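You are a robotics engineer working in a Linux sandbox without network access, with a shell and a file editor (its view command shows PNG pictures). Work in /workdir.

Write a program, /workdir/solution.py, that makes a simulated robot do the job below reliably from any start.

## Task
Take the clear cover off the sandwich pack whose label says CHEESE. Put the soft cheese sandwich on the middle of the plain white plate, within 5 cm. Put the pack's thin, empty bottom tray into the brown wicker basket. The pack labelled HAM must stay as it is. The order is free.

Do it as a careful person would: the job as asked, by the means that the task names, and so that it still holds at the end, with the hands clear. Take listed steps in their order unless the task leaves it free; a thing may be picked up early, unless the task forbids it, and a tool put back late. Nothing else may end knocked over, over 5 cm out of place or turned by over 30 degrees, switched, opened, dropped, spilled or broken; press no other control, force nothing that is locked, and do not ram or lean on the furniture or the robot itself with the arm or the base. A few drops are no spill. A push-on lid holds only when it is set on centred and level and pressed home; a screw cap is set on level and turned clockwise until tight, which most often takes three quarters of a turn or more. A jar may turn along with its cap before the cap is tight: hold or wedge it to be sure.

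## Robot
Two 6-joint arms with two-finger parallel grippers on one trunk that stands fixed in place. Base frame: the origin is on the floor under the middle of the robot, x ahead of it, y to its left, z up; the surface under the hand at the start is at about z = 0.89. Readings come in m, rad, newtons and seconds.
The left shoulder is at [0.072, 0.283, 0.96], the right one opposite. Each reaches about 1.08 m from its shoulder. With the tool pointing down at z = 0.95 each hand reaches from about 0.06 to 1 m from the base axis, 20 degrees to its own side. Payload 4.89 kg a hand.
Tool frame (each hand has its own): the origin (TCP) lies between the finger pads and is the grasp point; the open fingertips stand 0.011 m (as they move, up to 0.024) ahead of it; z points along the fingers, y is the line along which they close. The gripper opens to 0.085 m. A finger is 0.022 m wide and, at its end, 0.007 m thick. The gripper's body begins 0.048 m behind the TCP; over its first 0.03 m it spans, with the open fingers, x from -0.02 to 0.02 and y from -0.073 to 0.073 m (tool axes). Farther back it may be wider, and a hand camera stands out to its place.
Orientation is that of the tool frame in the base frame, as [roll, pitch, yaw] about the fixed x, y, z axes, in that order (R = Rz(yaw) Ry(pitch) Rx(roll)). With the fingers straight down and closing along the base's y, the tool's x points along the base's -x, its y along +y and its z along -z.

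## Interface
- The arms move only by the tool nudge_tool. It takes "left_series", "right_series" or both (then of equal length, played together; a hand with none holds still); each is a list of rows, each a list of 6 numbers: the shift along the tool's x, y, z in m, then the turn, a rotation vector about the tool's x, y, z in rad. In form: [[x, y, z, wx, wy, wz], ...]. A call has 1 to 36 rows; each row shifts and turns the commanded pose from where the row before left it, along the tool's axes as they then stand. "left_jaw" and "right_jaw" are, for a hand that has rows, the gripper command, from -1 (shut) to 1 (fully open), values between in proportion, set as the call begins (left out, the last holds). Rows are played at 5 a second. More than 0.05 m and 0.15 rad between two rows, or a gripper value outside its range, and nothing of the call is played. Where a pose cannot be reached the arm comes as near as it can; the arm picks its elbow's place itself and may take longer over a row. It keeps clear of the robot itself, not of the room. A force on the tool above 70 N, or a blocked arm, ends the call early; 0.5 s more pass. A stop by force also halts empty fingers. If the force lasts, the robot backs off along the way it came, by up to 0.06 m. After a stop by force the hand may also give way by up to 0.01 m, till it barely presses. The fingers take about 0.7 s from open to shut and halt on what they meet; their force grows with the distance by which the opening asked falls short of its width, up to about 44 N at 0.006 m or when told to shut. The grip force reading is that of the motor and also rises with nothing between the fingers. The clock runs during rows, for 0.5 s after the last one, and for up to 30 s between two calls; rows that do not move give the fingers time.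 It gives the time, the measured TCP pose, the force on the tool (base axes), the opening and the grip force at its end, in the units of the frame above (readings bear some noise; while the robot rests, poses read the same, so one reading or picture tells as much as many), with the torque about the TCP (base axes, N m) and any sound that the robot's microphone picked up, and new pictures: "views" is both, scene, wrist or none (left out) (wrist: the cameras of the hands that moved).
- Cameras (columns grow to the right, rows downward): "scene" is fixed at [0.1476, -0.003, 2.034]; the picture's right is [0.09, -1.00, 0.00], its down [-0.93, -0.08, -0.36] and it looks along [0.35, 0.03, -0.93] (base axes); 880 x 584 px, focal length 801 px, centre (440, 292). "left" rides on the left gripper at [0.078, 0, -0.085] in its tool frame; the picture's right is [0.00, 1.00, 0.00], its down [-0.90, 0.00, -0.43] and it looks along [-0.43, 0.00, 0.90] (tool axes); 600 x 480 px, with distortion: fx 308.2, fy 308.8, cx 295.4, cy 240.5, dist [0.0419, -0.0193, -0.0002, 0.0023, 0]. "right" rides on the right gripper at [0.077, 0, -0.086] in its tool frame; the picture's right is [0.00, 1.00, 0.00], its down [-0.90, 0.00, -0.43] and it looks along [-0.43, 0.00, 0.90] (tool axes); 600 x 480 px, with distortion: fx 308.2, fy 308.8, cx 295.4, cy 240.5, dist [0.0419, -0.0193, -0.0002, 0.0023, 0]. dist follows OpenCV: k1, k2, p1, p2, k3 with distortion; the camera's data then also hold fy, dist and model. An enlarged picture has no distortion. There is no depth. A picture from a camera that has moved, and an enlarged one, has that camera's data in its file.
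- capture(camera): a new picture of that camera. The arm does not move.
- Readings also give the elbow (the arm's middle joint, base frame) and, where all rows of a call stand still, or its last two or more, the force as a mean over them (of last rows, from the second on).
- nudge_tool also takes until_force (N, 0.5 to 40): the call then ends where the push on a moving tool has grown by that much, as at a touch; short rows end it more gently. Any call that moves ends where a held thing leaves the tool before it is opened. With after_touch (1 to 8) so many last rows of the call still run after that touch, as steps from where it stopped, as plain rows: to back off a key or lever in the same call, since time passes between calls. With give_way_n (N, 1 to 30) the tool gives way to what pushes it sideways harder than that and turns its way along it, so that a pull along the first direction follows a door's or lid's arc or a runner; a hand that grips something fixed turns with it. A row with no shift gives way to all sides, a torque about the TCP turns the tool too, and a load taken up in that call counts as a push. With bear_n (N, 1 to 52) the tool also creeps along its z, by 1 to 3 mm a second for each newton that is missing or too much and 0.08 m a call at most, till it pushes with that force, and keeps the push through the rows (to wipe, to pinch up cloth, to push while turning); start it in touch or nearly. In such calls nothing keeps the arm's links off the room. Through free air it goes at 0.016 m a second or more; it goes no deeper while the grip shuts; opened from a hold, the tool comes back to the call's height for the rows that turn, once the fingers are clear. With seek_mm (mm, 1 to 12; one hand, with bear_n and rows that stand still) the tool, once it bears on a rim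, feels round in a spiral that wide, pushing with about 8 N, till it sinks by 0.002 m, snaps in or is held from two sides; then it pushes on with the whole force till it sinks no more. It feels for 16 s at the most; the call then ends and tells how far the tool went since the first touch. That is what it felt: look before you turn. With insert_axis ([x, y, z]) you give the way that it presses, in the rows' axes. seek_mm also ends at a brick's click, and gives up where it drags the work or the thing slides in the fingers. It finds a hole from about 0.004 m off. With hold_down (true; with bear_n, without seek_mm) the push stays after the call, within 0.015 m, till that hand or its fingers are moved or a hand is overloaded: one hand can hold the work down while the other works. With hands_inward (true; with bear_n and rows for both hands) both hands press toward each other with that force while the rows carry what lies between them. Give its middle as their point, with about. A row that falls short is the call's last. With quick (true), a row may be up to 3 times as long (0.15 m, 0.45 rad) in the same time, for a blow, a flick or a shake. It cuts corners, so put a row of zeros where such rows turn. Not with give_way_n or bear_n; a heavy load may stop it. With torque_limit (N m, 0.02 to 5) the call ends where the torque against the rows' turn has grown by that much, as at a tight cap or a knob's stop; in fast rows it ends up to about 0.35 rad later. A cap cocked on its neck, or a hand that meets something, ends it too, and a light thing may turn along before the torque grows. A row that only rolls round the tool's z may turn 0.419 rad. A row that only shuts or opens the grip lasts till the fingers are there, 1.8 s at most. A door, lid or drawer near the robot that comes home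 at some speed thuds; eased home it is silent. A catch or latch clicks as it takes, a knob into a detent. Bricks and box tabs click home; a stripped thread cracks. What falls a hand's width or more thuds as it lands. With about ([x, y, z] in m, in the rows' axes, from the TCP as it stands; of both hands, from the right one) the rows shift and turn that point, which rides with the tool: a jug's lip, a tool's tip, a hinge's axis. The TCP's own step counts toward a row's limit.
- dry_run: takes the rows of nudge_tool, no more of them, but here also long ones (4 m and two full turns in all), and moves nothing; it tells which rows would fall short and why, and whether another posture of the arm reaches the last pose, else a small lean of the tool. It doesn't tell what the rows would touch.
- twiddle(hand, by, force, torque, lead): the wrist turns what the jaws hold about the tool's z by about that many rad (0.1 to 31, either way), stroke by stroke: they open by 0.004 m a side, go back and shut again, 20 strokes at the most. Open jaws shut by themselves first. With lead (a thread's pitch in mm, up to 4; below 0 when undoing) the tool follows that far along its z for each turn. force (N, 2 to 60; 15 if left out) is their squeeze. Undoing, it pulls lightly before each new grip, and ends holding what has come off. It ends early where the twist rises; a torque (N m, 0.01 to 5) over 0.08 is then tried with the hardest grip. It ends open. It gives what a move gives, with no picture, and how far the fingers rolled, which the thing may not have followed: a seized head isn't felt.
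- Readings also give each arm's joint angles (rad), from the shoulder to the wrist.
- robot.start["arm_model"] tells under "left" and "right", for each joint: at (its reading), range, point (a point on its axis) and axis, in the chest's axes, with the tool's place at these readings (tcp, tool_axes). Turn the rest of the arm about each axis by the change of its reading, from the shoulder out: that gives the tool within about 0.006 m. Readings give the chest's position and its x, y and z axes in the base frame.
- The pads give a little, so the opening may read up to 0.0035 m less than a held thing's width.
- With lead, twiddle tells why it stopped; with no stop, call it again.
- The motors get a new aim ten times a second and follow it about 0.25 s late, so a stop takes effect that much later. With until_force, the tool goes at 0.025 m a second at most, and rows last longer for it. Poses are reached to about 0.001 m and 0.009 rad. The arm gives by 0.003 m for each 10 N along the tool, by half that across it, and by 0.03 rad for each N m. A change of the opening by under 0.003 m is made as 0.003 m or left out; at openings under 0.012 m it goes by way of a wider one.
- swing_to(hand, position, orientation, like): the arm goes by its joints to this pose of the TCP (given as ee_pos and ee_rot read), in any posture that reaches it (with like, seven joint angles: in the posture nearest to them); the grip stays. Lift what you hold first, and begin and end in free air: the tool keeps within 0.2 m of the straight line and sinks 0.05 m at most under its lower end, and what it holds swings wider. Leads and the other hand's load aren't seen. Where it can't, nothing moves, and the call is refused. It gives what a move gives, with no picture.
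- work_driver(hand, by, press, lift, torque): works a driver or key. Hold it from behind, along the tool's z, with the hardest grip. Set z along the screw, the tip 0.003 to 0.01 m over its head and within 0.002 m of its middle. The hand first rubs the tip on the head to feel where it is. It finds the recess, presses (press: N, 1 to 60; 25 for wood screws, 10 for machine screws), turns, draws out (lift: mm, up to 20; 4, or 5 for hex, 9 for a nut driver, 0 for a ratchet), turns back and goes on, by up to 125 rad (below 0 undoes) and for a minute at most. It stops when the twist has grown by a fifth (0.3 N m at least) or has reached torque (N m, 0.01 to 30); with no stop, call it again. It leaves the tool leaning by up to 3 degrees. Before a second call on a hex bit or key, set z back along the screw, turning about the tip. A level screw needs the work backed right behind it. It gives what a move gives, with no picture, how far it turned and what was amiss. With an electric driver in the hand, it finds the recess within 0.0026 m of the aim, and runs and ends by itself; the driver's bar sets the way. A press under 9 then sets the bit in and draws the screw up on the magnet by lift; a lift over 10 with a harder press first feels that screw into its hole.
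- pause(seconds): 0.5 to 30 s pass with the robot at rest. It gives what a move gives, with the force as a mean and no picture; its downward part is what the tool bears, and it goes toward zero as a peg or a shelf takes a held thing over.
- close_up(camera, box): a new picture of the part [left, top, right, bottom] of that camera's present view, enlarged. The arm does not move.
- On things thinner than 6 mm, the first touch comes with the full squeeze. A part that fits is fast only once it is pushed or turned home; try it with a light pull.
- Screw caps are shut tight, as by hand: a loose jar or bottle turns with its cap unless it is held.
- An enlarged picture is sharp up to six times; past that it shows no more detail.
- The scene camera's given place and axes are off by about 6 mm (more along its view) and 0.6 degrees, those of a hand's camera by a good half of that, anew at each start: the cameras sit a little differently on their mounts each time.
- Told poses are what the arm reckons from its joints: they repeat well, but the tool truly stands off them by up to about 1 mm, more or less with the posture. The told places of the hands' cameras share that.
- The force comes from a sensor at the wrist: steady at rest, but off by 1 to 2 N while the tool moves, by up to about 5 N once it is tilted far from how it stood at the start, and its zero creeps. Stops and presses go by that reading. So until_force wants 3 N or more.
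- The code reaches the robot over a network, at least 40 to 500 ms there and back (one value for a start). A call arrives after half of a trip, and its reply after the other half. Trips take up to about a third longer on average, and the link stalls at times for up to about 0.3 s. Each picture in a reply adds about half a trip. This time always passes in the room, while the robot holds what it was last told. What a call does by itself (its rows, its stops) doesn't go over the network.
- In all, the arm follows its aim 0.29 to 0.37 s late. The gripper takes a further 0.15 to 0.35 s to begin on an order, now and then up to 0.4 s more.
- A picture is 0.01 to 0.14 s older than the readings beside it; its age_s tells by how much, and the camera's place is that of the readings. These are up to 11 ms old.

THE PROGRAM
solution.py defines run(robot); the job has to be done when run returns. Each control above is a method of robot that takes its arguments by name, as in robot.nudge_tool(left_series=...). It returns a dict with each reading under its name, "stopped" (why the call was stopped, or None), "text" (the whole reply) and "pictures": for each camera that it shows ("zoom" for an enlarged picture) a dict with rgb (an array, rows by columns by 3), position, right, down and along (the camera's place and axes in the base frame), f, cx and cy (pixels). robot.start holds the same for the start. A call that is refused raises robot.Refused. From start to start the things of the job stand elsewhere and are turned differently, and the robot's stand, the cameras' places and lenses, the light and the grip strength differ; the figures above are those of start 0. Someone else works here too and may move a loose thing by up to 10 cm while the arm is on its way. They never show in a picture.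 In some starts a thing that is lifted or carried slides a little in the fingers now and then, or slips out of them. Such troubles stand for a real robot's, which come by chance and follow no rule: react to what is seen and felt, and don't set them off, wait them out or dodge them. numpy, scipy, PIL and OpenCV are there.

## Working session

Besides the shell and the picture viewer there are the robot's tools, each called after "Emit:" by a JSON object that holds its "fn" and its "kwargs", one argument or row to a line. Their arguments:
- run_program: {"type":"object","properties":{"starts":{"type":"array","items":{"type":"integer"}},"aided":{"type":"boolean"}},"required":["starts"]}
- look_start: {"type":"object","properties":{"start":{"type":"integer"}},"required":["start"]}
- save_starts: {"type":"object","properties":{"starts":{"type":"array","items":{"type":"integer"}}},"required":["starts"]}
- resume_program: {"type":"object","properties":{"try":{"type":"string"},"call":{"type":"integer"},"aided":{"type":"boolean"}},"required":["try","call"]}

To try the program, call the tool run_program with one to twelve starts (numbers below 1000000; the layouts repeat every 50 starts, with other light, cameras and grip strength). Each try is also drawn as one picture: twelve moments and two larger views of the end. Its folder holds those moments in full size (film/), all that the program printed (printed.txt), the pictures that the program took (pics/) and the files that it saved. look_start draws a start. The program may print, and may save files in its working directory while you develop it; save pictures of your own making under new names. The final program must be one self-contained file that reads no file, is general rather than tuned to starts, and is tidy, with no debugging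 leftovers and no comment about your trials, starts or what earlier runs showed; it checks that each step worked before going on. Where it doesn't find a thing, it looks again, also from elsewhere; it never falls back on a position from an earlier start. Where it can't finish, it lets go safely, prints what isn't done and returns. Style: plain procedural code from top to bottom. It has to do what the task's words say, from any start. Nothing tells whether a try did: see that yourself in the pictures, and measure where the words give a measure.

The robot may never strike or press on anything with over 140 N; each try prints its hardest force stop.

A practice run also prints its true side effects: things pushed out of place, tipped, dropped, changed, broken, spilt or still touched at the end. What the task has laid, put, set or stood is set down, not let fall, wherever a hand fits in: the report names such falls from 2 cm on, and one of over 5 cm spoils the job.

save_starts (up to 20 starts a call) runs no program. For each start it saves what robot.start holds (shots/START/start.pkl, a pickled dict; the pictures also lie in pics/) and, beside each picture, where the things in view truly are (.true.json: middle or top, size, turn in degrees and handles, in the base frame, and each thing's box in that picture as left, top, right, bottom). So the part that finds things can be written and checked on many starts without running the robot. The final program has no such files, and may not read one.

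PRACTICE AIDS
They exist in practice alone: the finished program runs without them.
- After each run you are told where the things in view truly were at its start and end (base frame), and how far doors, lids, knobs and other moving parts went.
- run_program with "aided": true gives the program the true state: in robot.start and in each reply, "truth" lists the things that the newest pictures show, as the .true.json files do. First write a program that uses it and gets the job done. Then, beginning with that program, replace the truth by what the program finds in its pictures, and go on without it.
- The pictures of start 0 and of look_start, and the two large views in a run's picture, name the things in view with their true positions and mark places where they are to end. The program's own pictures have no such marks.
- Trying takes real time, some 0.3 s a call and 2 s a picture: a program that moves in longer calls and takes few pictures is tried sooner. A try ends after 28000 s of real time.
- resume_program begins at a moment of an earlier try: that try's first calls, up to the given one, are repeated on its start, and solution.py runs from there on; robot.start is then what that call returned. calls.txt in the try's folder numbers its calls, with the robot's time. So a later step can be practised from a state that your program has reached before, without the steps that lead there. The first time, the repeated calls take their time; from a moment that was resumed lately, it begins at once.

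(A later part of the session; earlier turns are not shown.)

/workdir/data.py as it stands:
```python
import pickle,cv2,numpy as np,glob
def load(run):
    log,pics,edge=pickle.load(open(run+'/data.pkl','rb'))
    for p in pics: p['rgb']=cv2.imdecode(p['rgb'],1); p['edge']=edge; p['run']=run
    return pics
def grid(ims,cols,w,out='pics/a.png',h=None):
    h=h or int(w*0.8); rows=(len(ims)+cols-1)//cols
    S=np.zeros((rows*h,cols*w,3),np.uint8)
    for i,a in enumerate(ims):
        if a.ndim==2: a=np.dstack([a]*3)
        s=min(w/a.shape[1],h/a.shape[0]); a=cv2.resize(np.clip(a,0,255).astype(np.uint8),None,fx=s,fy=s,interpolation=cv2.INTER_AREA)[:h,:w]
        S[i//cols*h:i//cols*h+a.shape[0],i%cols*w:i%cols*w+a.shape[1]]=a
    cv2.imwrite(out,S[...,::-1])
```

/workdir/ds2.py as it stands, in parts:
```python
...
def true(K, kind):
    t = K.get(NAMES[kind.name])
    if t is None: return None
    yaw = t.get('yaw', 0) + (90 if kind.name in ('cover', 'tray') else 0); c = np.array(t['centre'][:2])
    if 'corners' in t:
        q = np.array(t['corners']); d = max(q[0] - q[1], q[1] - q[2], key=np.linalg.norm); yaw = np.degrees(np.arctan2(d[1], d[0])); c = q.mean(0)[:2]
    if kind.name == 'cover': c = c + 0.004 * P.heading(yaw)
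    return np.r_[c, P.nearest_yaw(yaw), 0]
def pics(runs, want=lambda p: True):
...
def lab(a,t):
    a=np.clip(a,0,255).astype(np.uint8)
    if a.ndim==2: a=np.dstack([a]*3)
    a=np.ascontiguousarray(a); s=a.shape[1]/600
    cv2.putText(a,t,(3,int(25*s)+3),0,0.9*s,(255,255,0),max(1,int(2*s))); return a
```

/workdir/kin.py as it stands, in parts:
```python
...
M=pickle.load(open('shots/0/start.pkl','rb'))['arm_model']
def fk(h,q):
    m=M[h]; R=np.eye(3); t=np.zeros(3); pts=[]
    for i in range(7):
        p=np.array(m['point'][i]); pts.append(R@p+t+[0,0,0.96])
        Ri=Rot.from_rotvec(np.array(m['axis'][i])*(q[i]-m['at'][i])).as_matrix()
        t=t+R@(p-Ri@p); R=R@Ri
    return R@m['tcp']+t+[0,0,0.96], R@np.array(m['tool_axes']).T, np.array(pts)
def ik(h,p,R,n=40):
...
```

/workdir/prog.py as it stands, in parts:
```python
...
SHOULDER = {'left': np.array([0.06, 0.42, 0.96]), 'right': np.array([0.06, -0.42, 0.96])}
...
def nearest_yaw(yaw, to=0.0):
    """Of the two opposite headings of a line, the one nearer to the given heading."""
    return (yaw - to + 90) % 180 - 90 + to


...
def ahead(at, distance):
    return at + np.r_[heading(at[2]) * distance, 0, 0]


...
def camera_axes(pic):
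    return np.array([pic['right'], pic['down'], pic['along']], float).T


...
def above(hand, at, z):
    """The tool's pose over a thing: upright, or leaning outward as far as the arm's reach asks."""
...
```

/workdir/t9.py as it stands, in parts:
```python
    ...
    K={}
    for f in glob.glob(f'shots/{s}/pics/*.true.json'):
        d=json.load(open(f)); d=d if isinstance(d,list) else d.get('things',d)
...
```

```bash
cd /workdir; cat dev.py; cat kin.py; grep -n -i "block" runs/050_start125/log.txt | cut -c1-400; sed -n 60,90p runs/050_start125/calls.txt | cut -c1-260; cat runs/050_start125/printed.txt | tail -20
```

```text
# ======== development wrapper ========
import pickle, sys, warnings
np.set_printoptions(precision=4, suppress=True, linewidth=200)
_D = dict(log=[], pics=[], K={}, n=0, job=None)
_run = run
def _say(*a): _D['log'].append('%3d %6.1f ' % (_D['n'], _D.get('clock', 0)) + ' '.join(str(x) for x in a))
def _note(r, name):
    K = _D['K']
    st = [f.f_code.co_name for f in _frames()]
    if 'clock' in r: _D['clock'] = r['clock']; _D['r'] = r
    for t in r.get('truth', []):
        n = t['name']
        if n in ('sandwich pack', 'sandwich pack cover') and t['centre'][1] > 0.4 and t['centre'][0] > 0.69 and t.get('yaw') == -96: continue
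        if n in ('side plate', 'wicker basket', 'ham sandwich') and n in K and np.linalg.norm(np.subtract(t['centre'], K[n]['centre'])) > 0.003:
            _say('! MOVED', n, K[n]['centre'], K[n].get('yaw'), t['centre'], t.get('yaw'))
        K[n] = t
    for c, p in r.get('pictures', {}).items():
        _D['pics'].append(dict(p, cam=c, K=dict(K), tag='/'.join(st[::-1]), n=_D['n'], gap=_D['r'].get(c + '_finger_gap'), rgb=cv2.imencode('.jpg', p['rgb'], [1, 97])[1],
                               mount=None if _D['job'] is None else _D['job'].mount[c].copy()))
    if 'clock' in r:
        heard = [l for l in r['text'].split('\n') if l.startswith('heard')]
        _say('!' if heard or (r['stopped'] and 'as was asked' not in r['stopped']) else '.', '<'.join(st[:4]), 'L', r['left_ee_pos'], r['left_finger_gap'], r['left_grasp_force'], 'R', r['right_ee_pos'], r['right_finger_gap'], r['right_grasp_force'], (r['stopped'] or '')[:90], *heard)
    return r
def _frames():
    f = sys._getframe(2)
    while f is not None and f.f_code.co_name != 'run':
        if not f.f_code.co_name.startswith(('_', '<')): yield f
        f = f.f_back
class _Robot:
    def __init__(s, r): s.r = r; s.Refused = r.Refused; s.start = _note(r.start, 'start')
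    def __getattr__(s, n):
        def _call(**k):
            _D['n'] += 1
            return _note(getattr(s.r, n)(**k), n)
        return _call
_NAMES = dict(cover='sandwich pack cover', tray='sandwich pack', basket='wicker basket', plate='side plate', sandwich='cheese sandwich')
def _true(kind):
    t = _D['K'].get(_NAMES[kind.name])
    if t is None: return None
    yaw = t.get('yaw', 0) + (90 if kind.name in ('cover', 'tray') else 0); c = np.array(t['centre'][:2])
    if 'corners' in t:
        q = np.array(t['corners']); d = max(q[0] - q[1], q[1] - q[2], key=np.linalg.norm); yaw = np.degrees(np.arctan2(d[1], d[0])); c = q.mean(0)[:2]
    if kind.name == 'cover': c = c + 0.004 * heading(yaw)
    return np.r_[c, yaw, 0]
def _wrap(name):
    f = globals()[name]
    def _w(*a, **k):
        if a and isinstance(a[0], SimpleNamespace) and hasattr(a[0], 'robot'): _D['job'] = a[0]
        out = f(*a, **k)
        kind = next((x for x in a if isinstance(x, SimpleNamespace) and hasattr(x, 'name')), SANDWICH if name == 'fit_sandwich' else None)
        at = out[0] if isinstance(out, tuple) else out; e = ''
        if kind is not None and isinstance(at, np.ndarray) and _true(kind) is not None and name != 'via_point':
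            T = _true(kind); e = 'err %.1f %.1f %.1f' % (*(1000 * (at - T)[:2]), 0 if kind is PLATE else nearest_yaw(at[2] - T[2]))
        shown = out if not isinstance(out, tuple) else ' '.join(str(np.round(x.as_euler('xyz', degrees=True) if isinstance(x, Rotation) else x, 4 if isinstance(x, np.ndarray) else 2)) for x in out)
        if name == 'still_there':
            _p = picture(a[0], a[1], a[0].now); _f = (fit_sandwich(_p, a[3], 0.03) if kind is SANDWICH else fit_outline(_p, kind, min(poses_around(a[3], 0.005, 0.0015) + (0, 0, 0, a[3][3]), key=lambda pose: misfit(_p, kind, pose)))); e = 'fit %.2f off %s' % (_f[1], (_f[0] - a[3]) * (1000, 1000, 1, 1000))
        if name == 'calibrate': e = str(a[0].mount[a[1]] * 1000)
        _say('!' if name in _LOUD and (out is None or out is False) else '-', name, kind.name if kind else '', shown, e)
        return out
    globals()[name] = _w
_LOUD = ('close_in', 'grasp', 'carry', 'calibrate', 'unsnap', 'reach_for_tray_end', 'still_there', 'lower', 'bring_pack_to_edge', 'read_label', 'find_edge', 'grasp_slanted_cover', 'clear_fallen_cover', 'set_cover_aside')
for _n in _LOUD + ('scan_outline', 'fit_sandwich', 'spot_edge', 'shows_tray_inside', 'has_flange', 'via_point', 'cover_spot', 'rising_spot', 'survey', 'tray_hold', 'push_tray_free', 'fit_loose_cover'):
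    if _n in globals(): _wrap(_n)
def run(robot):
    try: _run(_Robot(robot))
    finally:
        pickle.dump((_D['log'], _D['pics'], 0), open('data.pkl', 'wb'))
        open('log.txt', 'w').write('\n'.join(_D['log']) + '\n')
import numpy as np, pickle
from scipy.spatial.transform import Rotation as Rot
from scipy.optimize import least_squares
M=pickle.load(open('shots/0/start.pkl','rb'))['arm_model']
def fk(h,q):
    m=M[h]; R=np.eye(3); t=np.zeros(3); pts=[]
    for i in range(7):
        p=np.array(m['point'][i]); pts.append(R@p+t+[0,0,0.96])
        Ri=Rot.from_rotvec(np.array(m['axis'][i])*(q[i]-m['at'][i])).as_matrix()
        t=t+R@(p-Ri@p); R=R@Ri
    return R@m['tcp']+t+[0,0,0.96], R@np.array(m['tool_axes']).T, np.array(pts)
def ik(h,p,R,n=40):
    rg=np.array(M[h]['range']); idx=[0,1,3,4,5,6]; out=[]
    def full(x): q=np.zeros(7); q[idx]=x; return q
    def f(x):
        a,B,_=fk(h,full(x)); return np.r_[a-p,0.3*Rot.from_matrix(B.T@R).as_rotvec()]
    rs=np.random.RandomState(0)
    for k in range(n):
        s=least_squares(f,rs.uniform(rg[idx,0],rg[idx,1]),bounds=(rg[idx,0],rg[idx,1]),max_nfev=60)
        if s.cost<1e-8 and not any(np.abs(o-full(s.x)).max()<0.01 for o in out): out.append(full(s.x))
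    return out
def down(yaw=0,pitch=0,roll=0):
    return Rot.from_euler('z',yaw,degrees=True).as_matrix()@Rot.from_euler('y',pitch,degrees=True).as_matrix()@Rot.from_euler('x',roll,degrees=True).as_matrix()@np.diag([-1.,1,-1])
if __name__=='__main__':
    np.set_printoptions(precision=2,suppress=True,linewidth=200)
    for p,yaw in [((0.32,-0.1,0.887),20),((0.32,-0.1,0.887),0),((0.42,-0.1,0.887),10),((0.45,-0.1,1.15),15)]:
      for name,R in (('cam up',down(yaw+180,90)),('cam down',down(yaw,-90))):
        print(p,yaw,name,R[:,0],R[:,2])
        for q in ik('right',np.array(p),R,25):
            if abs(q[0])<2: print('  ',q,'elbow',fk('right',q)[2][3],'w1',fk('right',q)[2][4],'w2',fk('right',q)[2][5])
170: 71  194.0 ! move<lower<lower_tray_into_basket<put_tray_in_basket L [0.3798, 0.4823, 1.1502] 0.0852 0.1 R [0.8437, -0.4666, 0.9532] 0.07 23.6 stopped in row 19 (right hand): the arm was blocked (forearm on something outside); the co
171: 72  196.3 ! move<lower<lower_tray_into_basket<put_tray_in_basket L [0.3791, 0.483, 1.1503] 0.0852 0.1 R [0.8451, -0.4645, 0.9423] 0.07 24.2 stopped in row 8 (right hand): the arm was blocked (forearm on something outside); the com
179: 75  206.9 ! move<lower<lower_tray_into_basket<put_tray_in_basket L [0.3819, 0.4813, 1.1499] 0.0852 0.1 R [0.8366, -0.4591, 0.9519] 0.07 24.1 stopped in row 19 (right hand): the arm was blocked (forearm on something outside); the co
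180: 76  209.8 ! move<lower<lower_tray_into_basket<put_tray_in_basket L [0.3796, 0.4829, 1.1502] 0.0852 0.1 R [0.8429, -0.4636, 0.9288] 0.07 23.9 stopped in row 9 (right hand): the arm was blocked (forearm on something outside); the com
182: 77  210.8 ! set_jaws<release<put_tray_in_basket L [0.3814, 0.4817, 1.15] 0.0852 0.1 R [0.8427, -0.4622, 0.9252] 0.0801 0.0 stopped in row 1 (right hand): the arm was blocked (forearm on something outside); the com
60 159.4 s nudge_tool
61 160.9 s nudge_tool
62 162.8 s nudge_tool
63 166.2 s nudge_tool
64 169.8 s nudge_tool
65 173.8 s nudge_tool
66 176.4 s nudge_tool
67 180.0 s nudge_tool
68 181.9 s nudge_tool
69 187.6 s nudge_tool
70 189.4 s nudge_tool
71 194.0 s nudge_tool
72 196.3 s nudge_tool
73 199.6 s nudge_tool
74 201.4 s nudge_tool
75 206.9 s nudge_tool
76 209.8 s nudge_tool
77 210.8 s nudge_tool
78 212.8 s nudge_tool
79 214.0 s nudge_tool
80 215.7 s nudge_tool
81 217.1 s nudge_tool
82 220.4 s nudge_tool
The job is done.
```

View /workdir/runs/050_start125/film.png

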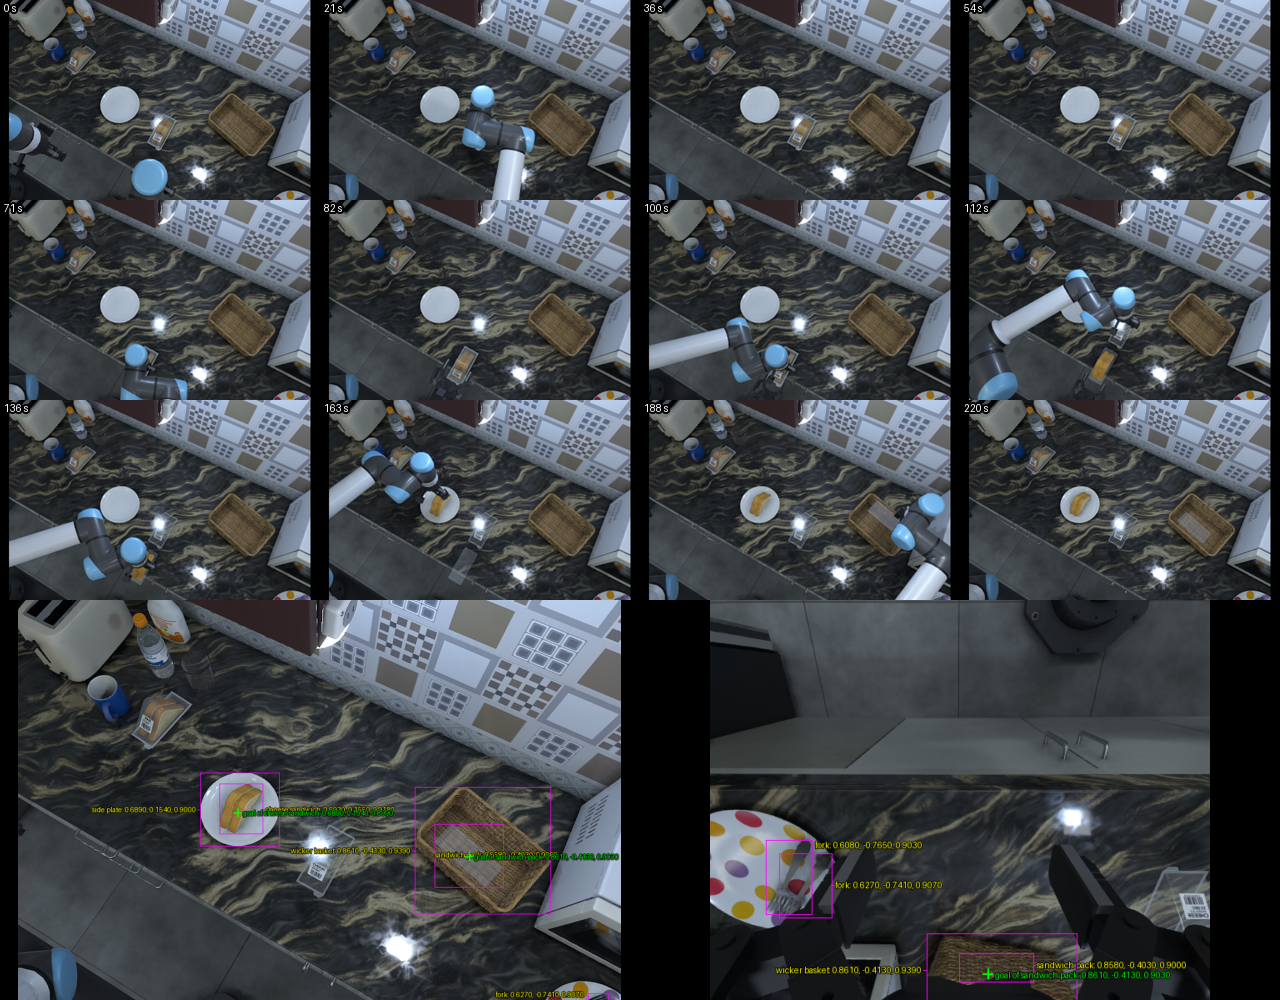

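View /workdir/runs/050_start125/film/10_188s.png

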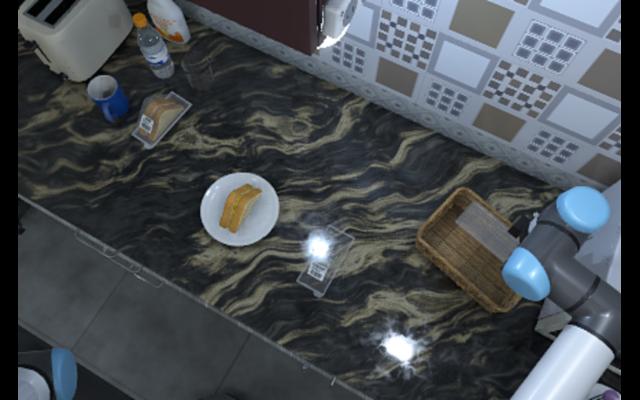

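```bash
cd /workdir; cat ds2.py; ls shots | tr '\n' ' '; python3 - <<'E'
import json,glob
for s in (25,):
    for f in glob.glob(f'shots/{s}/**/*.true.json',recursive=True):
        print(f); 
        j=json.load(open(f))
        for t in (j if isinstance(j,list) else j.get('things',j)): print(t)
E
grep -n "" runs/050_start125/log.txt | sed -n 155,195p | cut -c1-330
```

```text
from data import *
import glob, importlib, warnings
from types import SimpleNamespace
import prog as P
np.set_printoptions(precision=4, suppress=True, linewidth=200)
NAMES = dict(cover='sandwich pack cover', tray='sandwich pack', basket='wicker basket', plate='side plate', sandwich='cheese sandwich')
def true(K, kind):
    t = K.get(NAMES[kind.name])
    if t is None: return None
    yaw = t.get('yaw', 0) + (90 if kind.name in ('cover', 'tray') else 0); c = np.array(t['centre'][:2])
    if 'corners' in t:
        q = np.array(t['corners']); d = max(q[0] - q[1], q[1] - q[2], key=np.linalg.norm); yaw = np.degrees(np.arctan2(d[1], d[0])); c = q.mean(0)[:2]
    if kind.name == 'cover': c = c + 0.004 * P.heading(yaw)
    return np.r_[c, P.nearest_yaw(yaw), 0]
def pics(runs, want=lambda p: True):
    for pat in runs:
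      for r in sorted(glob.glob('runs/' + pat)):
        log, PP, _ = pickle.load(open(r + '/data.pkl', 'rb'))[:3]
        job = SimpleNamespace(cast={}, mount={}, now={})
        for p in PP:
            c = p['cam']; p['run'] = r[5:]
            if c in job.cast and not want(p): continue
            p['rgb'] = cv2.imdecode(p['rgb'], 1)
            job.mount[c] = np.zeros(3) if p['mount'] is None else p['mount']
            job.now = {c + '_finger_gap': p['gap']}
            q = P.picture(job, c, dict(pictures={c: p}))
            if want(p): yield q
def lab(a,t):
    a=np.clip(a,0,255).astype(np.uint8)
    if a.ndim==2: a=np.dstack([a]*3)
    a=np.ascontiguousarray(a); s=a.shape[1]/600
    cv2.putText(a,t,(3,int(25*s)+3),0,0.9*s,(255,255,0),max(1,int(2*s))); return a
0 1 10 11 12 13 14 15 16 17 18 19 2 20 21 22 23 24 25 26 27 28 29 3 30 31 32 33 34 35 36 37 38 39 4 5 6 7 8 9 shots/25/pics/000_scene.true.json
{'name': 'sandwich pack', 'centre': [0.67, -0.1, 0.894], 'size': [0.07, 0.162, 0.009], 'yaw': -90.0, 'tilt': 0, 'foot_top_z': [0.89, 0.899], 'box': [467, 295, 536, 367]}
{'name': 'cheese sandwich', 'centre': [0.669, -0.101, 0.915], 'corners': [[0.733, -0.124, 0.9], [0.732, -0.077, 0.899], [0.606, -0.076, 0.899], [0.606, -0.124, 0.899]], 'top_z': 0.956, 'box': [475, 301, 530, 360]}
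{'name': 'side plate', 'centre': [0.689, 0.154, 0.9], 'size': [0.2, 0.197, 0.02], 'yaw': -14.0, 'tilt': 0, 'foot_top_z': [0.89, 0.91], 'box': [350, 345, 449, 443]}
{'name': 'wicker basket', 'centre': [0.861, -0.413, 0.939], 'size': [0.27, 0.188, 0.098], 'yaw': -106.0, 'tilt': 0, 'foot_top_z': [0.89, 0.987], 'box': [492, 125, 629, 238]}
{'name': 'sandwich pack cover', 'centre': [0.666, -0.1, 0.939], 'size': [0.076, 0.176, 0.08], 'yaw': -90.0, 'tilt': 0, 'foot_top_z': [0.899, 0.979], 'box': [464, 292, 541, 371]}
shots/25/pics/000_right.true.json
{'name': 'sandwich pack', 'centre': [0.67, -0.1, 0.894], 'size': [0.07, 0.162, 0.009], 'yaw': -90.0, 'tilt': 0, 'foot_top_z': [0.89, 0.899], 'box': [340, 212, 400, 312]}
{'name': 'cheese sandwich', 'centre': [0.669, -0.101, 0.915], 'corners': [[0.733, -0.124, 0.9], [0.732, -0.077, 0.899], [0.606, -0.076, 0.899], [0.606, -0.124, 0.899]], 'top_z': 0.956, 'box': [346, 222, 398, 304]}
{'name': 'side plate', 'centre': [0.689, 0.154, 0.9], 'size': [0.2, 0.197, 0.02], 'yaw': -14.0, 'tilt': 0, 'foot_top_z': [0.89, 0.91], 'box': [476, 216, 602, 338]}
{'name': 'wicker basket', 'centre': [0.861, -0.413, 0.939], 'size': [0.27, 0.188, 0.098], 'yaw': -106.0, 'tilt': 0, 'foot_top_z': [0.89, 0.987], 'box': [49, 310, 253, 465]}
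{'name': 'sandwich pack cover', 'centre': [0.666, -0.1, 0.939], 'size': [0.076, 0.176, 0.08], 'yaw': -90.0, 'tilt': 0, 'foot_top_z': [0.899, 0.979], 'box': [338, 205, 407, 314]}
shots/25/pics/000_left.true.json
{'name': 'sandwich pack', 'centre': [0.67, -0.1, 0.894], 'size': [0.07, 0.162, 0.009], 'yaw': -90.0, 'tilt': 0, 'foot_top_z': [0.89, 0.899], 'box': [149, 275, 198, 345]}
{'name': 'cheese sandwich', 'centre': [0.669, -0.101, 0.915], 'corners': [[0.733, -0.124, 0.9], [0.732, -0.077, 0.899], [0.606, -0.076, 0.899], [0.606, -0.124, 0.899]], 'top_z': 0.956, 'box': [153, 283, 191, 340]}
{'name': 'side plate', 'centre': [0.689, 0.154, 0.9], 'size': [0.2, 0.197, 0.02], 'yaw': -14.0, 'tilt': 0, 'foot_top_z': [0.89, 0.91], 'box': [253, 281, 358, 364]}
{'name': 'wicker basket', 'centre': [0.861, -0.413, 0.939], 'size': [0.27, 0.188, 0.098], 'yaw': -106.0, 'tilt': 0, 'foot_top_z': [0.89, 0.987], 'box': [-7, 347, 100, 405]}
{'name': 'sandwich pack cover', 'centre': [0.666, -0.1, 0.939], 'size': [0.076, 0.176, 0.08], 'yaw': -90.0, 'tilt': 0, 'foot_top_z': [0.899, 0.979], 'box': [143, 272, 199, 347]}
155: 65  173.8 - rising_spot  [ 0.5429 -0.3017  0.0128  0.    ] 
156: 65  173.8 - tray_hold  0.06 0.02 
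157: 66  176.4 . move<grasp<put_tray_in_basket L [0.3819, 0.4813, 1.15] 0.0852 0.1 R [0.4219, -0.1021, 0.9481] 0.0852 0.0 
158: 66  176.4 - still_there tray True fit 0.98 off [-0.2067  0.1984  0.06   -0.7677]
159: 67  180.0 . move<lower<grasp<put_tray_in_basket L [0.3819, 0.4814, 1.15] 0.0852 0.1 R [0.4221, -0.1019, 0.8924] 0.0852 0.0 
160: 67  180.0 - lower  True 
161: 67  180.0 - still_there tray True fit 1.00 off [ 0.5019  0.2682  0.0342 -1.5276]
162: 68  181.9 . set_jaws<grasp<put_tray_in_basket L [0.3819, 0.4813, 1.15] 0.0852 0.1 R [0.4221, -0.1019, 0.8926] 0.07 24.1 
163: 68  181.9 - grasp tray True 
164: 69  187.6 . move<carry<put_tray_in_basket L [0.3819, 0.4814, 1.15] 0.0852 0.2 R [0.8438, -0.4715, 1.0701] 0.07 23.4 
165: 69  187.6 - carry  True 
166: 69  187.6 - scan_outline basket [ 0.8599 -0.4141 74.5899 -0.0005] 0.97 0.43 err -1.1 -1.1 0.6
167: 70  189.4 . move<carry<lower_tray_into_basket<put_tray_in_basket L [0.3819, 0.4814, 1.15] 0.0852 0.0 R [0.8453, -0.4721, 1.0199] 0.07 24.2 
168: 70  189.4 - carry  True 
169: 70  189.4 - still_there basket True fit 0.97 off [-0.7831 -0.6252  0.1852  0.5822]
170: 71  194.0 ! move<lower<lower_tray_into_basket<put_tray_in_basket L [0.3798, 0.4823, 1.1502] 0.0852 0.1 R [0.8437, -0.4666, 0.9532] 0.07 23.6 stopped in row 19 (right hand): the arm was blocked (forearm on something outside); the co
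171: 72  196.3 ! move<lower<lower_tray_into_basket<put_tray_in_basket L [0.3791, 0.483, 1.1503] 0.0852 0.1 R [0.8451, -0.4645, 0.9423] 0.07 24.2 stopped in row 8 (right hand): the arm was blocked (forearm on something outside); the com
172: 72  196.3 ! lower  False 
173: 73  199.6 . move<carry<lower_tray_into_basket<put_tray_in_basket L [0.3817, 0.4815, 1.1499] 0.0852 0.0 R [0.838, -0.463, 1.0686] 0.07 24.0 
174: 73  199.6 - carry  True 
175: 73  199.6 - scan_outline basket [ 0.8609 -0.4132 73.6985  0.001 ] 0.89 0.62 err -0.1 -0.2 -0.3
176: 74  201.4 . move<carry<lower_tray_into_basket<put_tray_in_basket L [0.3818, 0.4814, 1.1499] 0.0852 0.0 R [0.8444, -0.4725, 1.0198] 0.07 24.0 
177: 74  201.4 - carry  True 
178: 74  201.4 - still_there basket True fit 0.97 off [-0.6329 -0.7084  0.2063  0.3489]
179: 75  206.9 ! move<lower<lower_tray_into_basket<put_tray_in_basket L [0.3819, 0.4813, 1.1499] 0.0852 0.1 R [0.8366, -0.4591, 0.9519] 0.07 24.1 stopped in row 19 (right hand): the arm was blocked (forearm on something outside); the co
180: 76  209.8 ! move<lower<lower_tray_into_basket<put_tray_in_basket L [0.3796, 0.4829, 1.1502] 0.0852 0.1 R [0.8429, -0.4636, 0.9288] 0.07 23.9 stopped in row 9 (right hand): the arm was blocked (forearm on something outside); the com
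181: 76  209.8 - lower  True 
182: 77  210.8 ! set_jaws<release<put_tray_in_basket L [0.3814, 0.4817, 1.15] 0.0852 0.1 R [0.8427, -0.4622, 0.9252] 0.0801 0.0 stopped in row 1 (right hand): the arm was blocked (forearm on something outside); the com
183: 78  212.8 . move<release<put_tray_in_basket L [0.3819, 0.4814, 1.15] 0.0852 0.1 R [0.8435, -0.4635, 1.0386] 0.0801 0.0 
184: 79  214.0 . set_jaws<release<put_tray_in_basket L [0.3818, 0.4814, 1.15] 0.0852 0.0 R [0.8435, -0.4635, 1.0388] 0.0848 0.1 
185: 80  215.7 . move<travel<view_from<close_in L [0.3817, 0.4814, 1.15] 0.0852 0.1 R [0.8508, -0.4471, 1.1504] 0.0848 0.0 
186: 80  215.7 - scan_outline basket [ 0.8605 -0.4132 74.3213  0.0011] 0.97 0.9 err -0.5 -0.2 0.3
187: 80  215.7 - close_in basket [ 0.8605 -0.4132 74.3213  0.0011] err -0.5 -0.2 0.3
188: 80  215.7 - shows_tray_inside  True 
189: 81  217.1 . move<travel<rest<clear_hands L [0.3799, 0.4804, 1.15] 0.0852 0.1 R [0.8508, -0.4472, 1.1501] 0.0848 0.0 
190: 82  220.4 . move<travel<rest<clear_hands L [0.3802, 0.4797, 1.1502] 0.0852 0.0 R [0.3799, -0.4793, 1.1491] 0.0848 0.2 
```

```bash
cd /workdir; cat > t25.py <<'E'
from ds2 import *
import kin
from PIL import Image
ims=[]
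for p in pics(['050_start125']):
    print(p['n'],p['cam'],p['tag'][-60:],p['position'])
    if p['cam']=='scene': Image.fromarray(p['rgb']).save('/tmp/a_scene.png'); S=p
    if p['n'] in (0,) and p['cam']=='right' or (p['cam']=='right' and 'basket' in p['tag']) or p['n'] in (12,13,14): ims.append(lab(p['rgb'],str(p['n'])))
print(len(ims))
ims=ims[:6]
while len(ims)<6: ims.append(ims[0]*0)
Image.fromarray(np.vstack([np.hstack(ims[:3]),np.hstack(ims[3:])])).save('/tmp/a.png')
m=kin.M['right']
for i in range(7): print(i,m['at'][i],m['range'][i],m['point'][i],m['axis'][i])
pos,rot=P.above('right',(0.8437,-0.4716,74),0.953)
print(rot.as_euler('xyz',degrees=True))
for q in kin.ik('right',pos,rot.as_matrix(),20):
    print(q); print(kin.fk('right',q)[2])
E
python3 t25.py | cut -c1-200
```

```text
0 scene  [ 0.4086 -0.2351  2.0916]
0 right  [ 0.3544 -0.197   1.3353]
0 left  [0.2837 0.1452 1.3729]
2 right survey/find_cheese_pack/close_in/view_from/travel/move [ 0.5958 -0.1048  1.1558]
3 right survey/find_cheese_pack/close_in/view_from/travel/move [ 0.5931 -0.0998  1.1558]
4 right survey/locate/close_in/view_from/travel/move [ 0.5946 -0.1004  1.157 ]
5 right survey/calibrate/view_from/travel/move [ 0.6207 -0.0422  1.1559]
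6 right survey/calibrate/view_from/travel/move [ 0.6216 -0.1598  1.1558]
7 right survey/calibrate/view_from/travel/move [ 0.5945 -0.1006  1.156 ]
8 right survey/find_edge/view_from/travel/move [ 0.3692 -0.1444  1.2381]
9 right survey/find_edge/view_from/travel/move [ 0.4452 -0.1439  1.1285]
10 right survey/locate/close_in/view_from/travel/move [ 0.7625 -0.4271  1.2366]
11 right survey/locate/close_in/view_from/travel/move [ 0.8299 -0.5255  1.2387]
13 left survey/locate/close_in/view_from/travel/move [0.6178 0.1467 1.1773]
14 left survey/locate/close_in/view_from/travel/move [0.6171 0.1551 1.1779]
15 left survey/calibrate/view_from/travel/move [0.6445 0.2146 1.1777]
16 left survey/calibrate/view_from/travel/move [0.6442 0.0961 1.1775]
17 left survey/calibrate/view_from/travel/move [0.6157 0.1551 1.1782]
19 right off/bring_pack_to_edge/locate/close_in/view_from/travel/move [ 0.5907 -0.1032  1.1565]
20 right take_cover_off/bring_pack_to_edge/grasp/move [ 0.5899 -0.1054  1.0886]
27 right off/bring_pack_to_edge/locate/close_in/view_from/travel/move [ 0.4035 -0.1039  1.1584]
32 left take_cover_off/close_in/view_from/travel/move [ 0.4031 -0.0997  1.1546]
33 left take_cover_off/grasp/move [ 0.4028 -0.0973  1.0851]
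43 left ake_cover_off/set_cover_aside/close_in/view_from/travel/move [ 0.601  -0.0975  1.1543]
48 left put_sandwich_on_plate/locate/close_in/view_from/travel/move [0.6126 0.157  1.1726]
49 left put_sandwich_on_plate/locate/close_in/view_from/travel/move [ 0.4025 -0.0983  1.1359]
50 left put_sandwich_on_plate/grasp/move [ 0.4015 -0.0932  1.0588]
51 left put_sandwich_on_plate/grasp/lower/move [ 0.4009 -0.0949  1.0183]
56 left put_sandwich_on_plate/carry/move [0.6103 0.1604 1.0448]
61 left put_sandwich_on_plate/locate/close_in/view_from/travel/move [0.6101 0.1586 1.1751]
62 left put_sandwich_on_plate/locate/close_in/view_from/travel/move [0.6107 0.1584 1.1344]
64 right put_tray_in_basket/locate/close_in/view_from/travel/move [ 0.829  -0.5256  1.2372]
65 right put_tray_in_basket/locate/close_in/view_from/travel/move [ 0.4022 -0.1053  1.1388]
66 right put_tray_in_basket/grasp/move [ 0.3425 -0.1058  1.037 ]
67 right put_tray_in_basket/grasp/lower/move [ 0.3421 -0.1053  0.9805]
69 right put_tray_in_basket/carry/move [ 0.8247 -0.5495  1.1589]
70 right put_tray_in_basket/lower_tray_into_basket/carry/move [ 0.8256 -0.5504  1.1081]
73 right put_tray_in_basket/lower_tray_into_basket/carry/move [ 0.8185 -0.5413  1.1571]
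74 right put_tray_in_basket/lower_tray_into_basket/carry/move [ 0.8246 -0.5501  1.1085]
80 right put_tray_in_basket/locate/close_in/view_from/travel/move [ 0.8282 -0.5248  1.2387]
12
0 0.45605 [-2.96706, 2.96706] [0.06, -0.42, 0.0] [0.0, 0.0, 1.0]
1 -0.11013 [-1.65806, 1.95477] [-0.0008, -0.2961, 0.0] [-0.4404, 0.8978, 0.0]
2 0.0 [0.0, 0.0] [-0.0008, -0.2961, 0.0] [0.0, 0.0, 0.0]
3 1.25524 [0.03491, 2.86234] [0.015, -0.4343, 0.4224] [-0.4404, 0.8978, 0.0]
4 1.14686 [-1.15192, 4.76475] [0.3355, -0.277, 0.5843] [0.4404, -0.8978, 0.0]
5 1.57045 [-2.96706, 2.96706] [0.2796, -0.163, 0.5843] [-0.8978, -0.4404, -0.0016]
6 0.45501 [-3.05433, 3.05433] [0.3695, -0.1189, 0.4844] [0.0013, 0.001, -1.0]
[-180.    0. -106.]
[-0.2372  0.7491  0.      1.0172  1.7664  1.5708 -1.5288]
[[ 0.06   -0.42    0.96  ]
 [ 0.0924 -0.2858  0.96  ]
 [ 0.0924 -0.2858  0.96  ]
 [ 0.3429 -0.4812  1.2712]
 [ 0.7167 -0.5715  1.1951]
 [ 0.7466 -0.4481  1.1951]
 [ 0.8438 -0.4716  1.095 ]]
```

View /tmp/a_scene.png

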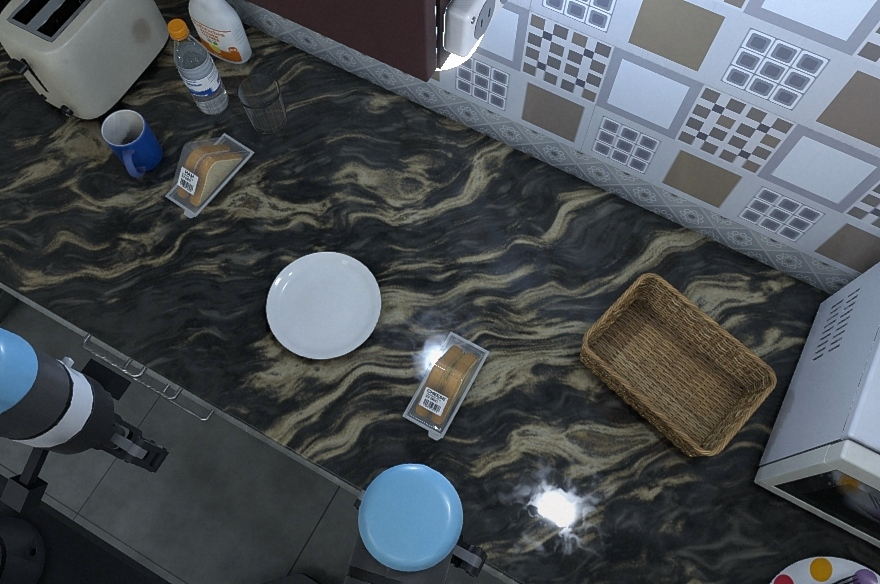

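View /tmp/a.png

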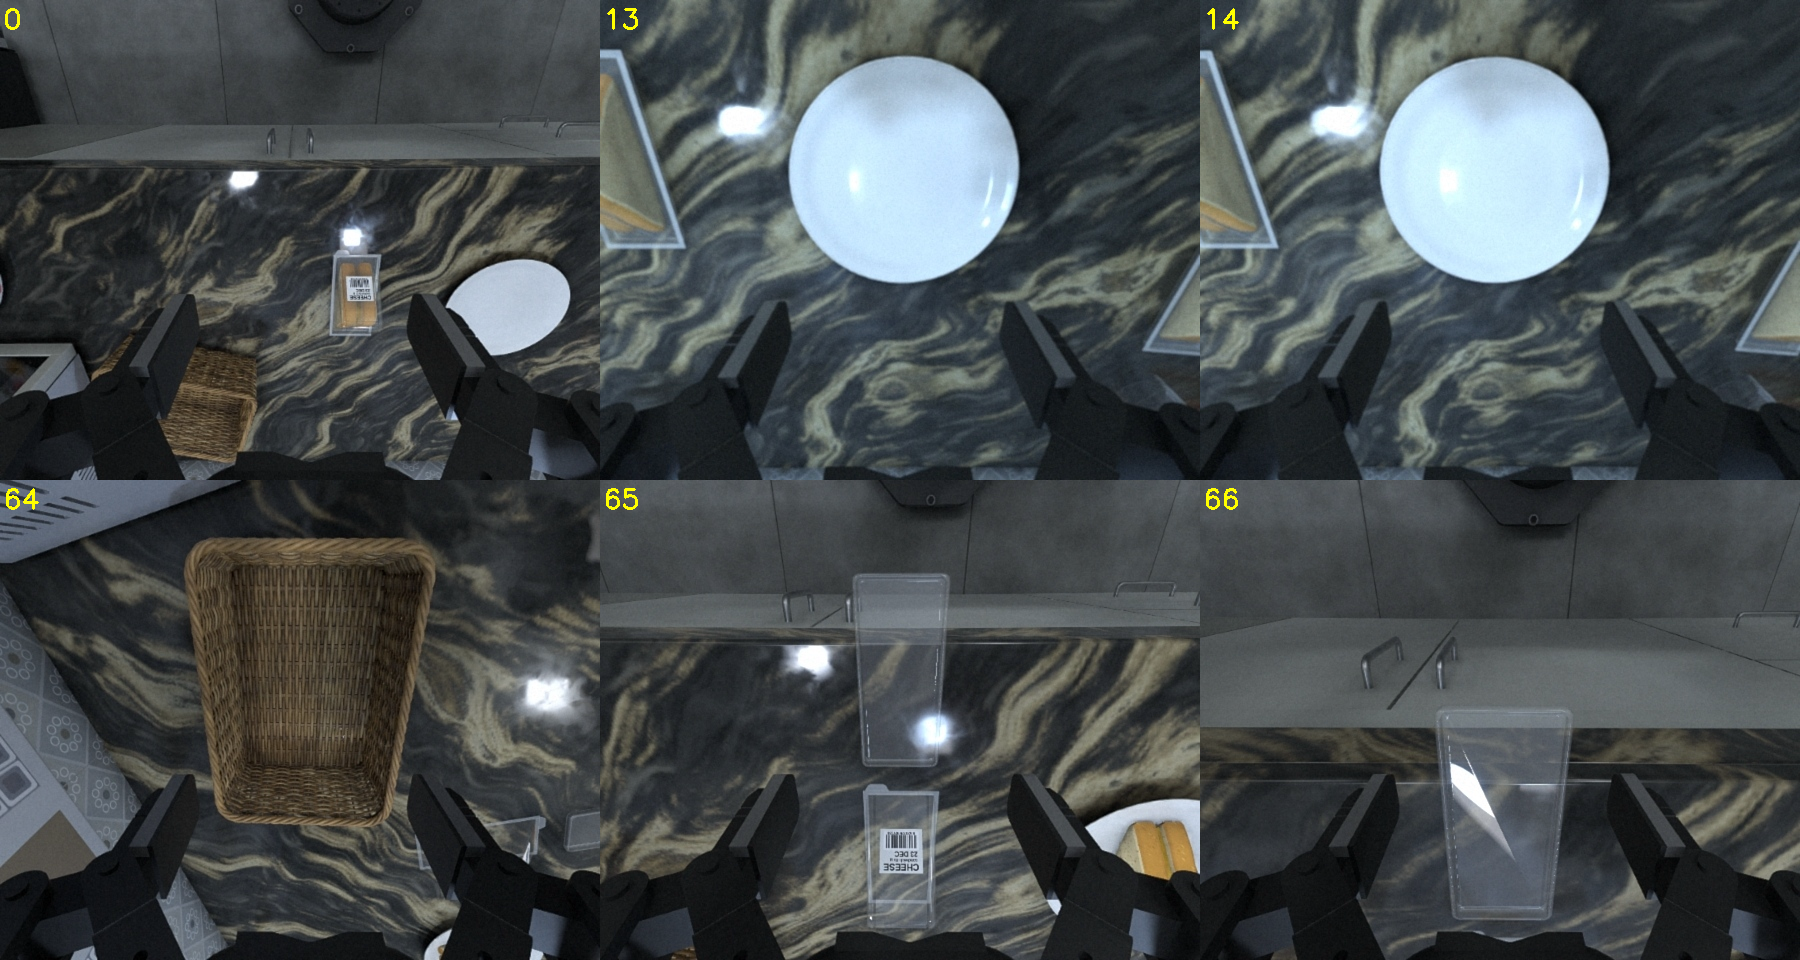

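```bash
cd /workdir; cat > t26.py <<'E'
from ds2 import *
import json
S=next(pics(['050_start125'],lambda p:p['cam']=='scene'))
def ray(p,u,v): return P.camera_axes(p)@[(u-p['cx'])/p['f'],(v-p['cy'])/p['f'],1]
def onz(p,u,v,z):
    r=ray(p,u,v); return p['position']+r*(z-p['position'][2])/r[2]
for z in (0.89,0.90): print('bottom',onz(S,755,483,z),onz(S,822,302,z))
for z in (1.12,1.14,1.16,1.18,1.2): print('top',z,onz(S,838,462,z),onz(S,846,438,z))
for s in range(40):
    T={}
    for f in glob.glob(f'shots/{s}/pics/*.true.json'):
        for t in json.load(open(f)):
            if t['name']=='sandwich pack' and t['centre'][1]>0.3: continue
            T[t['name']]=t
    b=T.get('wicker basket'); pk=T.get('sandwich pack')
    if b and pk: print(s,pk['centre'][:2],b['centre'][:2],np.subtract(b['centre'],pk['centre'])[:2],P.nearest_yaw(b['yaw']),[ (n,t['centre']) for n,t in T.items() if 'micro' in n])
E
python3 t26.py | cut -c1-200; python3 -c "
from PIL import Image
a=Image.open('/tmp/a_scene.png').crop((680,240,880,584)).resize((600,1032),Image.LANCZOS); a.save('/tmp/b.png')"
```

```text
bottom [ 0.7712 -0.6208  0.89  ] [ 1.1279 -0.6212  0.89  ]
bottom [ 0.7682 -0.6176  0.9   ] [ 1.1219 -0.618   0.9   ]
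top 1.12 [ 0.7799 -0.6349  1.12  ] [ 0.8159 -0.635   1.12  ]
top 1.14 [ 0.7723 -0.6267  1.14  ] [ 0.8075 -0.6267  1.14  ]
top 1.16 [ 0.7646 -0.6184  1.16  ] [ 0.7991 -0.6185  1.16  ]
top 1.18 [ 0.757  -0.6102  1.18  ] [ 0.7908 -0.6103  1.18  ]
top 1.2 [ 0.7493 -0.602   1.2   ] [ 0.7824 -0.602   1.2   ]Traceback (most recent call last):
  File "/workdir/t26.py", line 13, in <module>
    if t['name']=='sandwich pack' and t['centre'][1]>0.3: continue
       ~^^^^^^^^
TypeError: string indices must be integers, not 'str'
```

View /tmp/b.png

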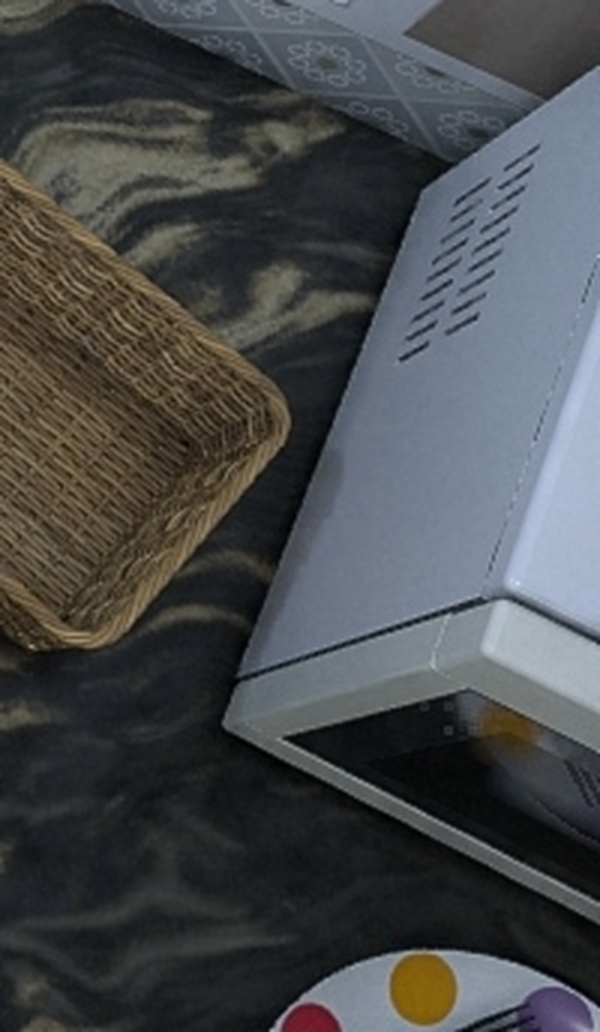

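```bash
cd /workdir; cat > t26.py <<'E'
from ds2 import *
import json, kin
def w1(pos,rot):
    # wrist-1 point from closed form
    w=pos-rot.apply([0,0,0.142]); out=w-P.SHOULDER['right']; r=np.hypot(*out[:2]); a=np.arctan2(out[1],out[0])-np.arcsin(0.127/r)
    ax=np.array([-np.sin(a),np.cos(a),0]); z=rot.apply([0,0,1]); f=np.cross(z,ax); f/=np.linalg.norm(f)
    if f@[np.cos(a),np.sin(a),0]<0: f=-f
    return pos-z*0.242-f*0.1-ax*0.127
def clear(at,pk,z=0.912):
    p=w1(*P.above('right',at,z)); c=np.add(pk[:2],(0.098,-0.518))
    return np.hypot(max(c[0]-p[0],0),max(p[1]-c[1],0))
if __name__=='__main__':
  print(w1(*P.above('right',(0.8437,-0.4716,74),0.953)))
  for s in range(40):
    T={}
    for f in glob.glob(f'shots/{s}/pics/*.true.json'):
        j=json.load(open(f))
        for t in j['things']:
            if t['name']=='sandwich pack' and t['centre'][1]>0.3: continue
            T[t['name']]=t
    b=T.get('wicker basket'); pk=T.get('sandwich pack')
    if b and pk:
        yaw=P.nearest_yaw(b['yaw']); B=np.r_[b['centre'][:2],yaw,0]
        print(s,pk['centre'][:2],b['centre'][:2],np.subtract(b['centre'],pk['centre'])[:2],yaw,'now %.3f other %.3f mid %.3f'%(clear(P.ahead(B,-0.061),pk['centre']),clear(P.ahead(B,0.061),pk['centre']),clear(B,pk['centre'])))
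E
python3 t26.py | cut -c1-200; grep -h "MOVED wicker" runs/0[345]*/log.txt | cut -c1-140 | awk '!s[$6 $7 $8 $9 $10 $11]++' | head -40
```

```text
[ 0.7176 -0.5727  1.195 ]
0 [0.57, -0.05] [0.713, -0.303] [ 0.143 -0.253] -23.0 now 0.193 other 0.119 mid 0.151
1 [0.57, -0.05] [0.763, -0.301] [ 0.193 -0.251] 63.0 now 0.105 other 0.188 mid 0.141
2 [0.62, -0.1] [0.765, -0.407] [ 0.145 -0.307] 22.0 now 0.159 other 0.120 mid 0.125
3 [0.62, -0.05] [0.617, -0.365] [-0.003 -0.315] 55.0 now 0.268 other 0.214 mid 0.235
4 [0.67, -0.05] [0.781, -0.329] [ 0.111 -0.279] -12.0 now 0.198 other 0.111 mid 0.150
5 [0.67, -0.1] [0.687, -0.413] [ 0.017 -0.313] 21.0 now 0.280 other 0.183 mid 0.227
6 [0.67, -0.15] [0.743, -0.501] [ 0.073 -0.351] 88.0 now 0.170 other 0.194 mid 0.176
7 [0.57, -0.1] [0.66, -0.319] [ 0.09  -0.219] 48.0 now 0.216 other 0.224 mid 0.210
8 [0.62, -0.15] [0.794, -0.47] [ 0.174 -0.32 ] -23.0 now 0.161 other 0.076 mid 0.111
9 [0.62, -0.15] [0.799, -0.409] [ 0.179 -0.259] 56.0 now 0.135 other 0.192 mid 0.154
10 [0.62, -0.15] [0.737, -0.435] [ 0.117 -0.285] 65.0 now 0.165 other 0.188 mid 0.167
11 [0.62, -0.05] [0.827, -0.32] [ 0.207 -0.27 ] 76.0 now 0.077 other 0.176 mid 0.125
12 [0.57, -0.15] [0.659, -0.364] [ 0.089 -0.214] -62.0 now 0.273 other 0.179 mid 0.226
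13 [0.62, -0.15] [0.852, -0.431] [ 0.232 -0.281] -83.0 now 0.181 other 0.078 mid 0.129
14 [0.62, -0.1] [0.726, -0.341] [ 0.106 -0.241] -56.0 now 0.236 other 0.137 mid 0.187
15 [0.62, -0.1] [0.775, -0.369] [ 0.155 -0.269] -67.0 now 0.194 other 0.095 mid 0.145
16 [0.62, -0.05] [0.763, -0.271] [ 0.143 -0.221] 22.0 now 0.185 other 0.187 mid 0.175
17 [0.62, -0.1] [0.645, -0.317] [ 0.025 -0.217] 30.0 now 0.284 other 0.236 mid 0.252
18 [0.67, -0.1] [0.943, -0.362] [ 0.273 -0.262] -55.0 now 0.181 other 0.093 mid 0.137
19 [0.62, -0.15] [0.823, -0.414] [ 0.203 -0.264] -47.0 now 0.190 other 0.106 mid 0.145
20 [0.57, -0.15] [0.637, -0.483] [ 0.067 -0.333] -86.0 now 0.217 other 0.177 mid 0.193
21 [0.67, -0.1] [0.647, -0.387] [-0.023 -0.287] 67.0 now 0.286 other 0.264 mid 0.269
22 [0.62, -0.1] [0.864, -0.341] [ 0.244 -0.241] 2.0 now 0.157 other 0.158 mid 0.156
23 [0.57, -0.05] [0.784, -0.263] [ 0.214 -0.213] 67.0 now 0.126 other 0.224 mid 0.174
24 [0.62, -0.1] [0.911, -0.37] [ 0.291 -0.27 ] -61.0 now 0.177 other 0.084 mid 0.131
25 [0.67, -0.1] [0.861, -0.413] [ 0.191 -0.313] 74.0 now 0.067 other 0.145 mid 0.098
26 [0.67, -0.05] [0.712, -0.328] [ 0.042 -0.278] -8.0 now 0.255 other 0.151 mid 0.201
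27 [0.57, -0.05] [0.685, -0.271] [ 0.115 -0.221] -52.0 now 0.232 other 0.136 mid 0.184
28 [0.62, -0.1] [0.808, -0.44] [ 0.188 -0.34 ] 9.0 now 0.118 other 0.079 mid 0.080
29 [0.62, -0.05] [0.875, -0.262] [ 0.255 -0.212] -15.0 now 0.189 other 0.161 mid 0.175
30 [0.62, -0.1] [0.671, -0.377] [ 0.051 -0.277] 2.0 now 0.261 other 0.164 mid 0.208
31 [0.67, -0.05] [0.695, -0.37] [ 0.025 -0.32 ] 36.0 now 0.252 other 0.173 mid 0.206
32 [0.57, -0.1] [0.615, -0.445] [ 0.045 -0.345] -23.0 now 0.258 other 0.140 mid 0.200
33 [0.62, -0.05] [0.651, -0.307] [ 0.031 -0.257] 12.0 now 0.265 other 0.182 mid 0.218
34 [0.62, -0.05] [0.714, -0.313] [ 0.094 -0.263] 74.0 now 0.159 other 0.198 mid 0.170
35 [0.62, -0.1] [0.727, -0.344] [ 0.107 -0.244] 11.0 now 0.219 other 0.169 mid 0.185
36 [0.57, -0.05] [0.745, -0.316] [ 0.175 -0.266] 54.0 now 0.114 other 0.171 mid 0.131
37 [0.67, -0.1] [0.781, -0.442] [ 0.111 -0.342] -3.0 now 0.190 other 0.083 mid 0.132
38 [0.67, -0.15] [0.869, -0.378] [ 0.199 -0.228] -30.0 now 0.210 other 0.147 mid 0.175
39 [0.67, -0.1] [0.678, -0.399] [ 0.008 -0.299] 22.0 now 0.289 other 0.196 mid 0.238
 78  188.6 ! MOVED wicker basket [0.737, -0.435, 0.939] 65.0 [0.797, -0.481, 0.939] 66.0
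 80  180.9 ! MOVED wicker basket [0.745, -0.316, 0.939] 54.0 [0.792, -0.277, 0.939] 54.0
 80  183.3 ! MOVED wicker basket [0.678, -0.399, 0.939] 22.0 [0.665, -0.467, 0.939] 21.0
  9   23.0 ! MOVED wicker basket [0.645, -0.317, 0.939] 30.0 [0.585, -0.313, 0.939] 30.0
 10   25.4 ! MOVED wicker basket [0.585, -0.313, 0.939] 30.0 [0.58, -0.313, 0.939] 30.0
  9   28.2 ! MOVED wicker basket [0.617, -0.365, 0.939] 55.0 [0.654, -0.295, 0.939] 55.0
```

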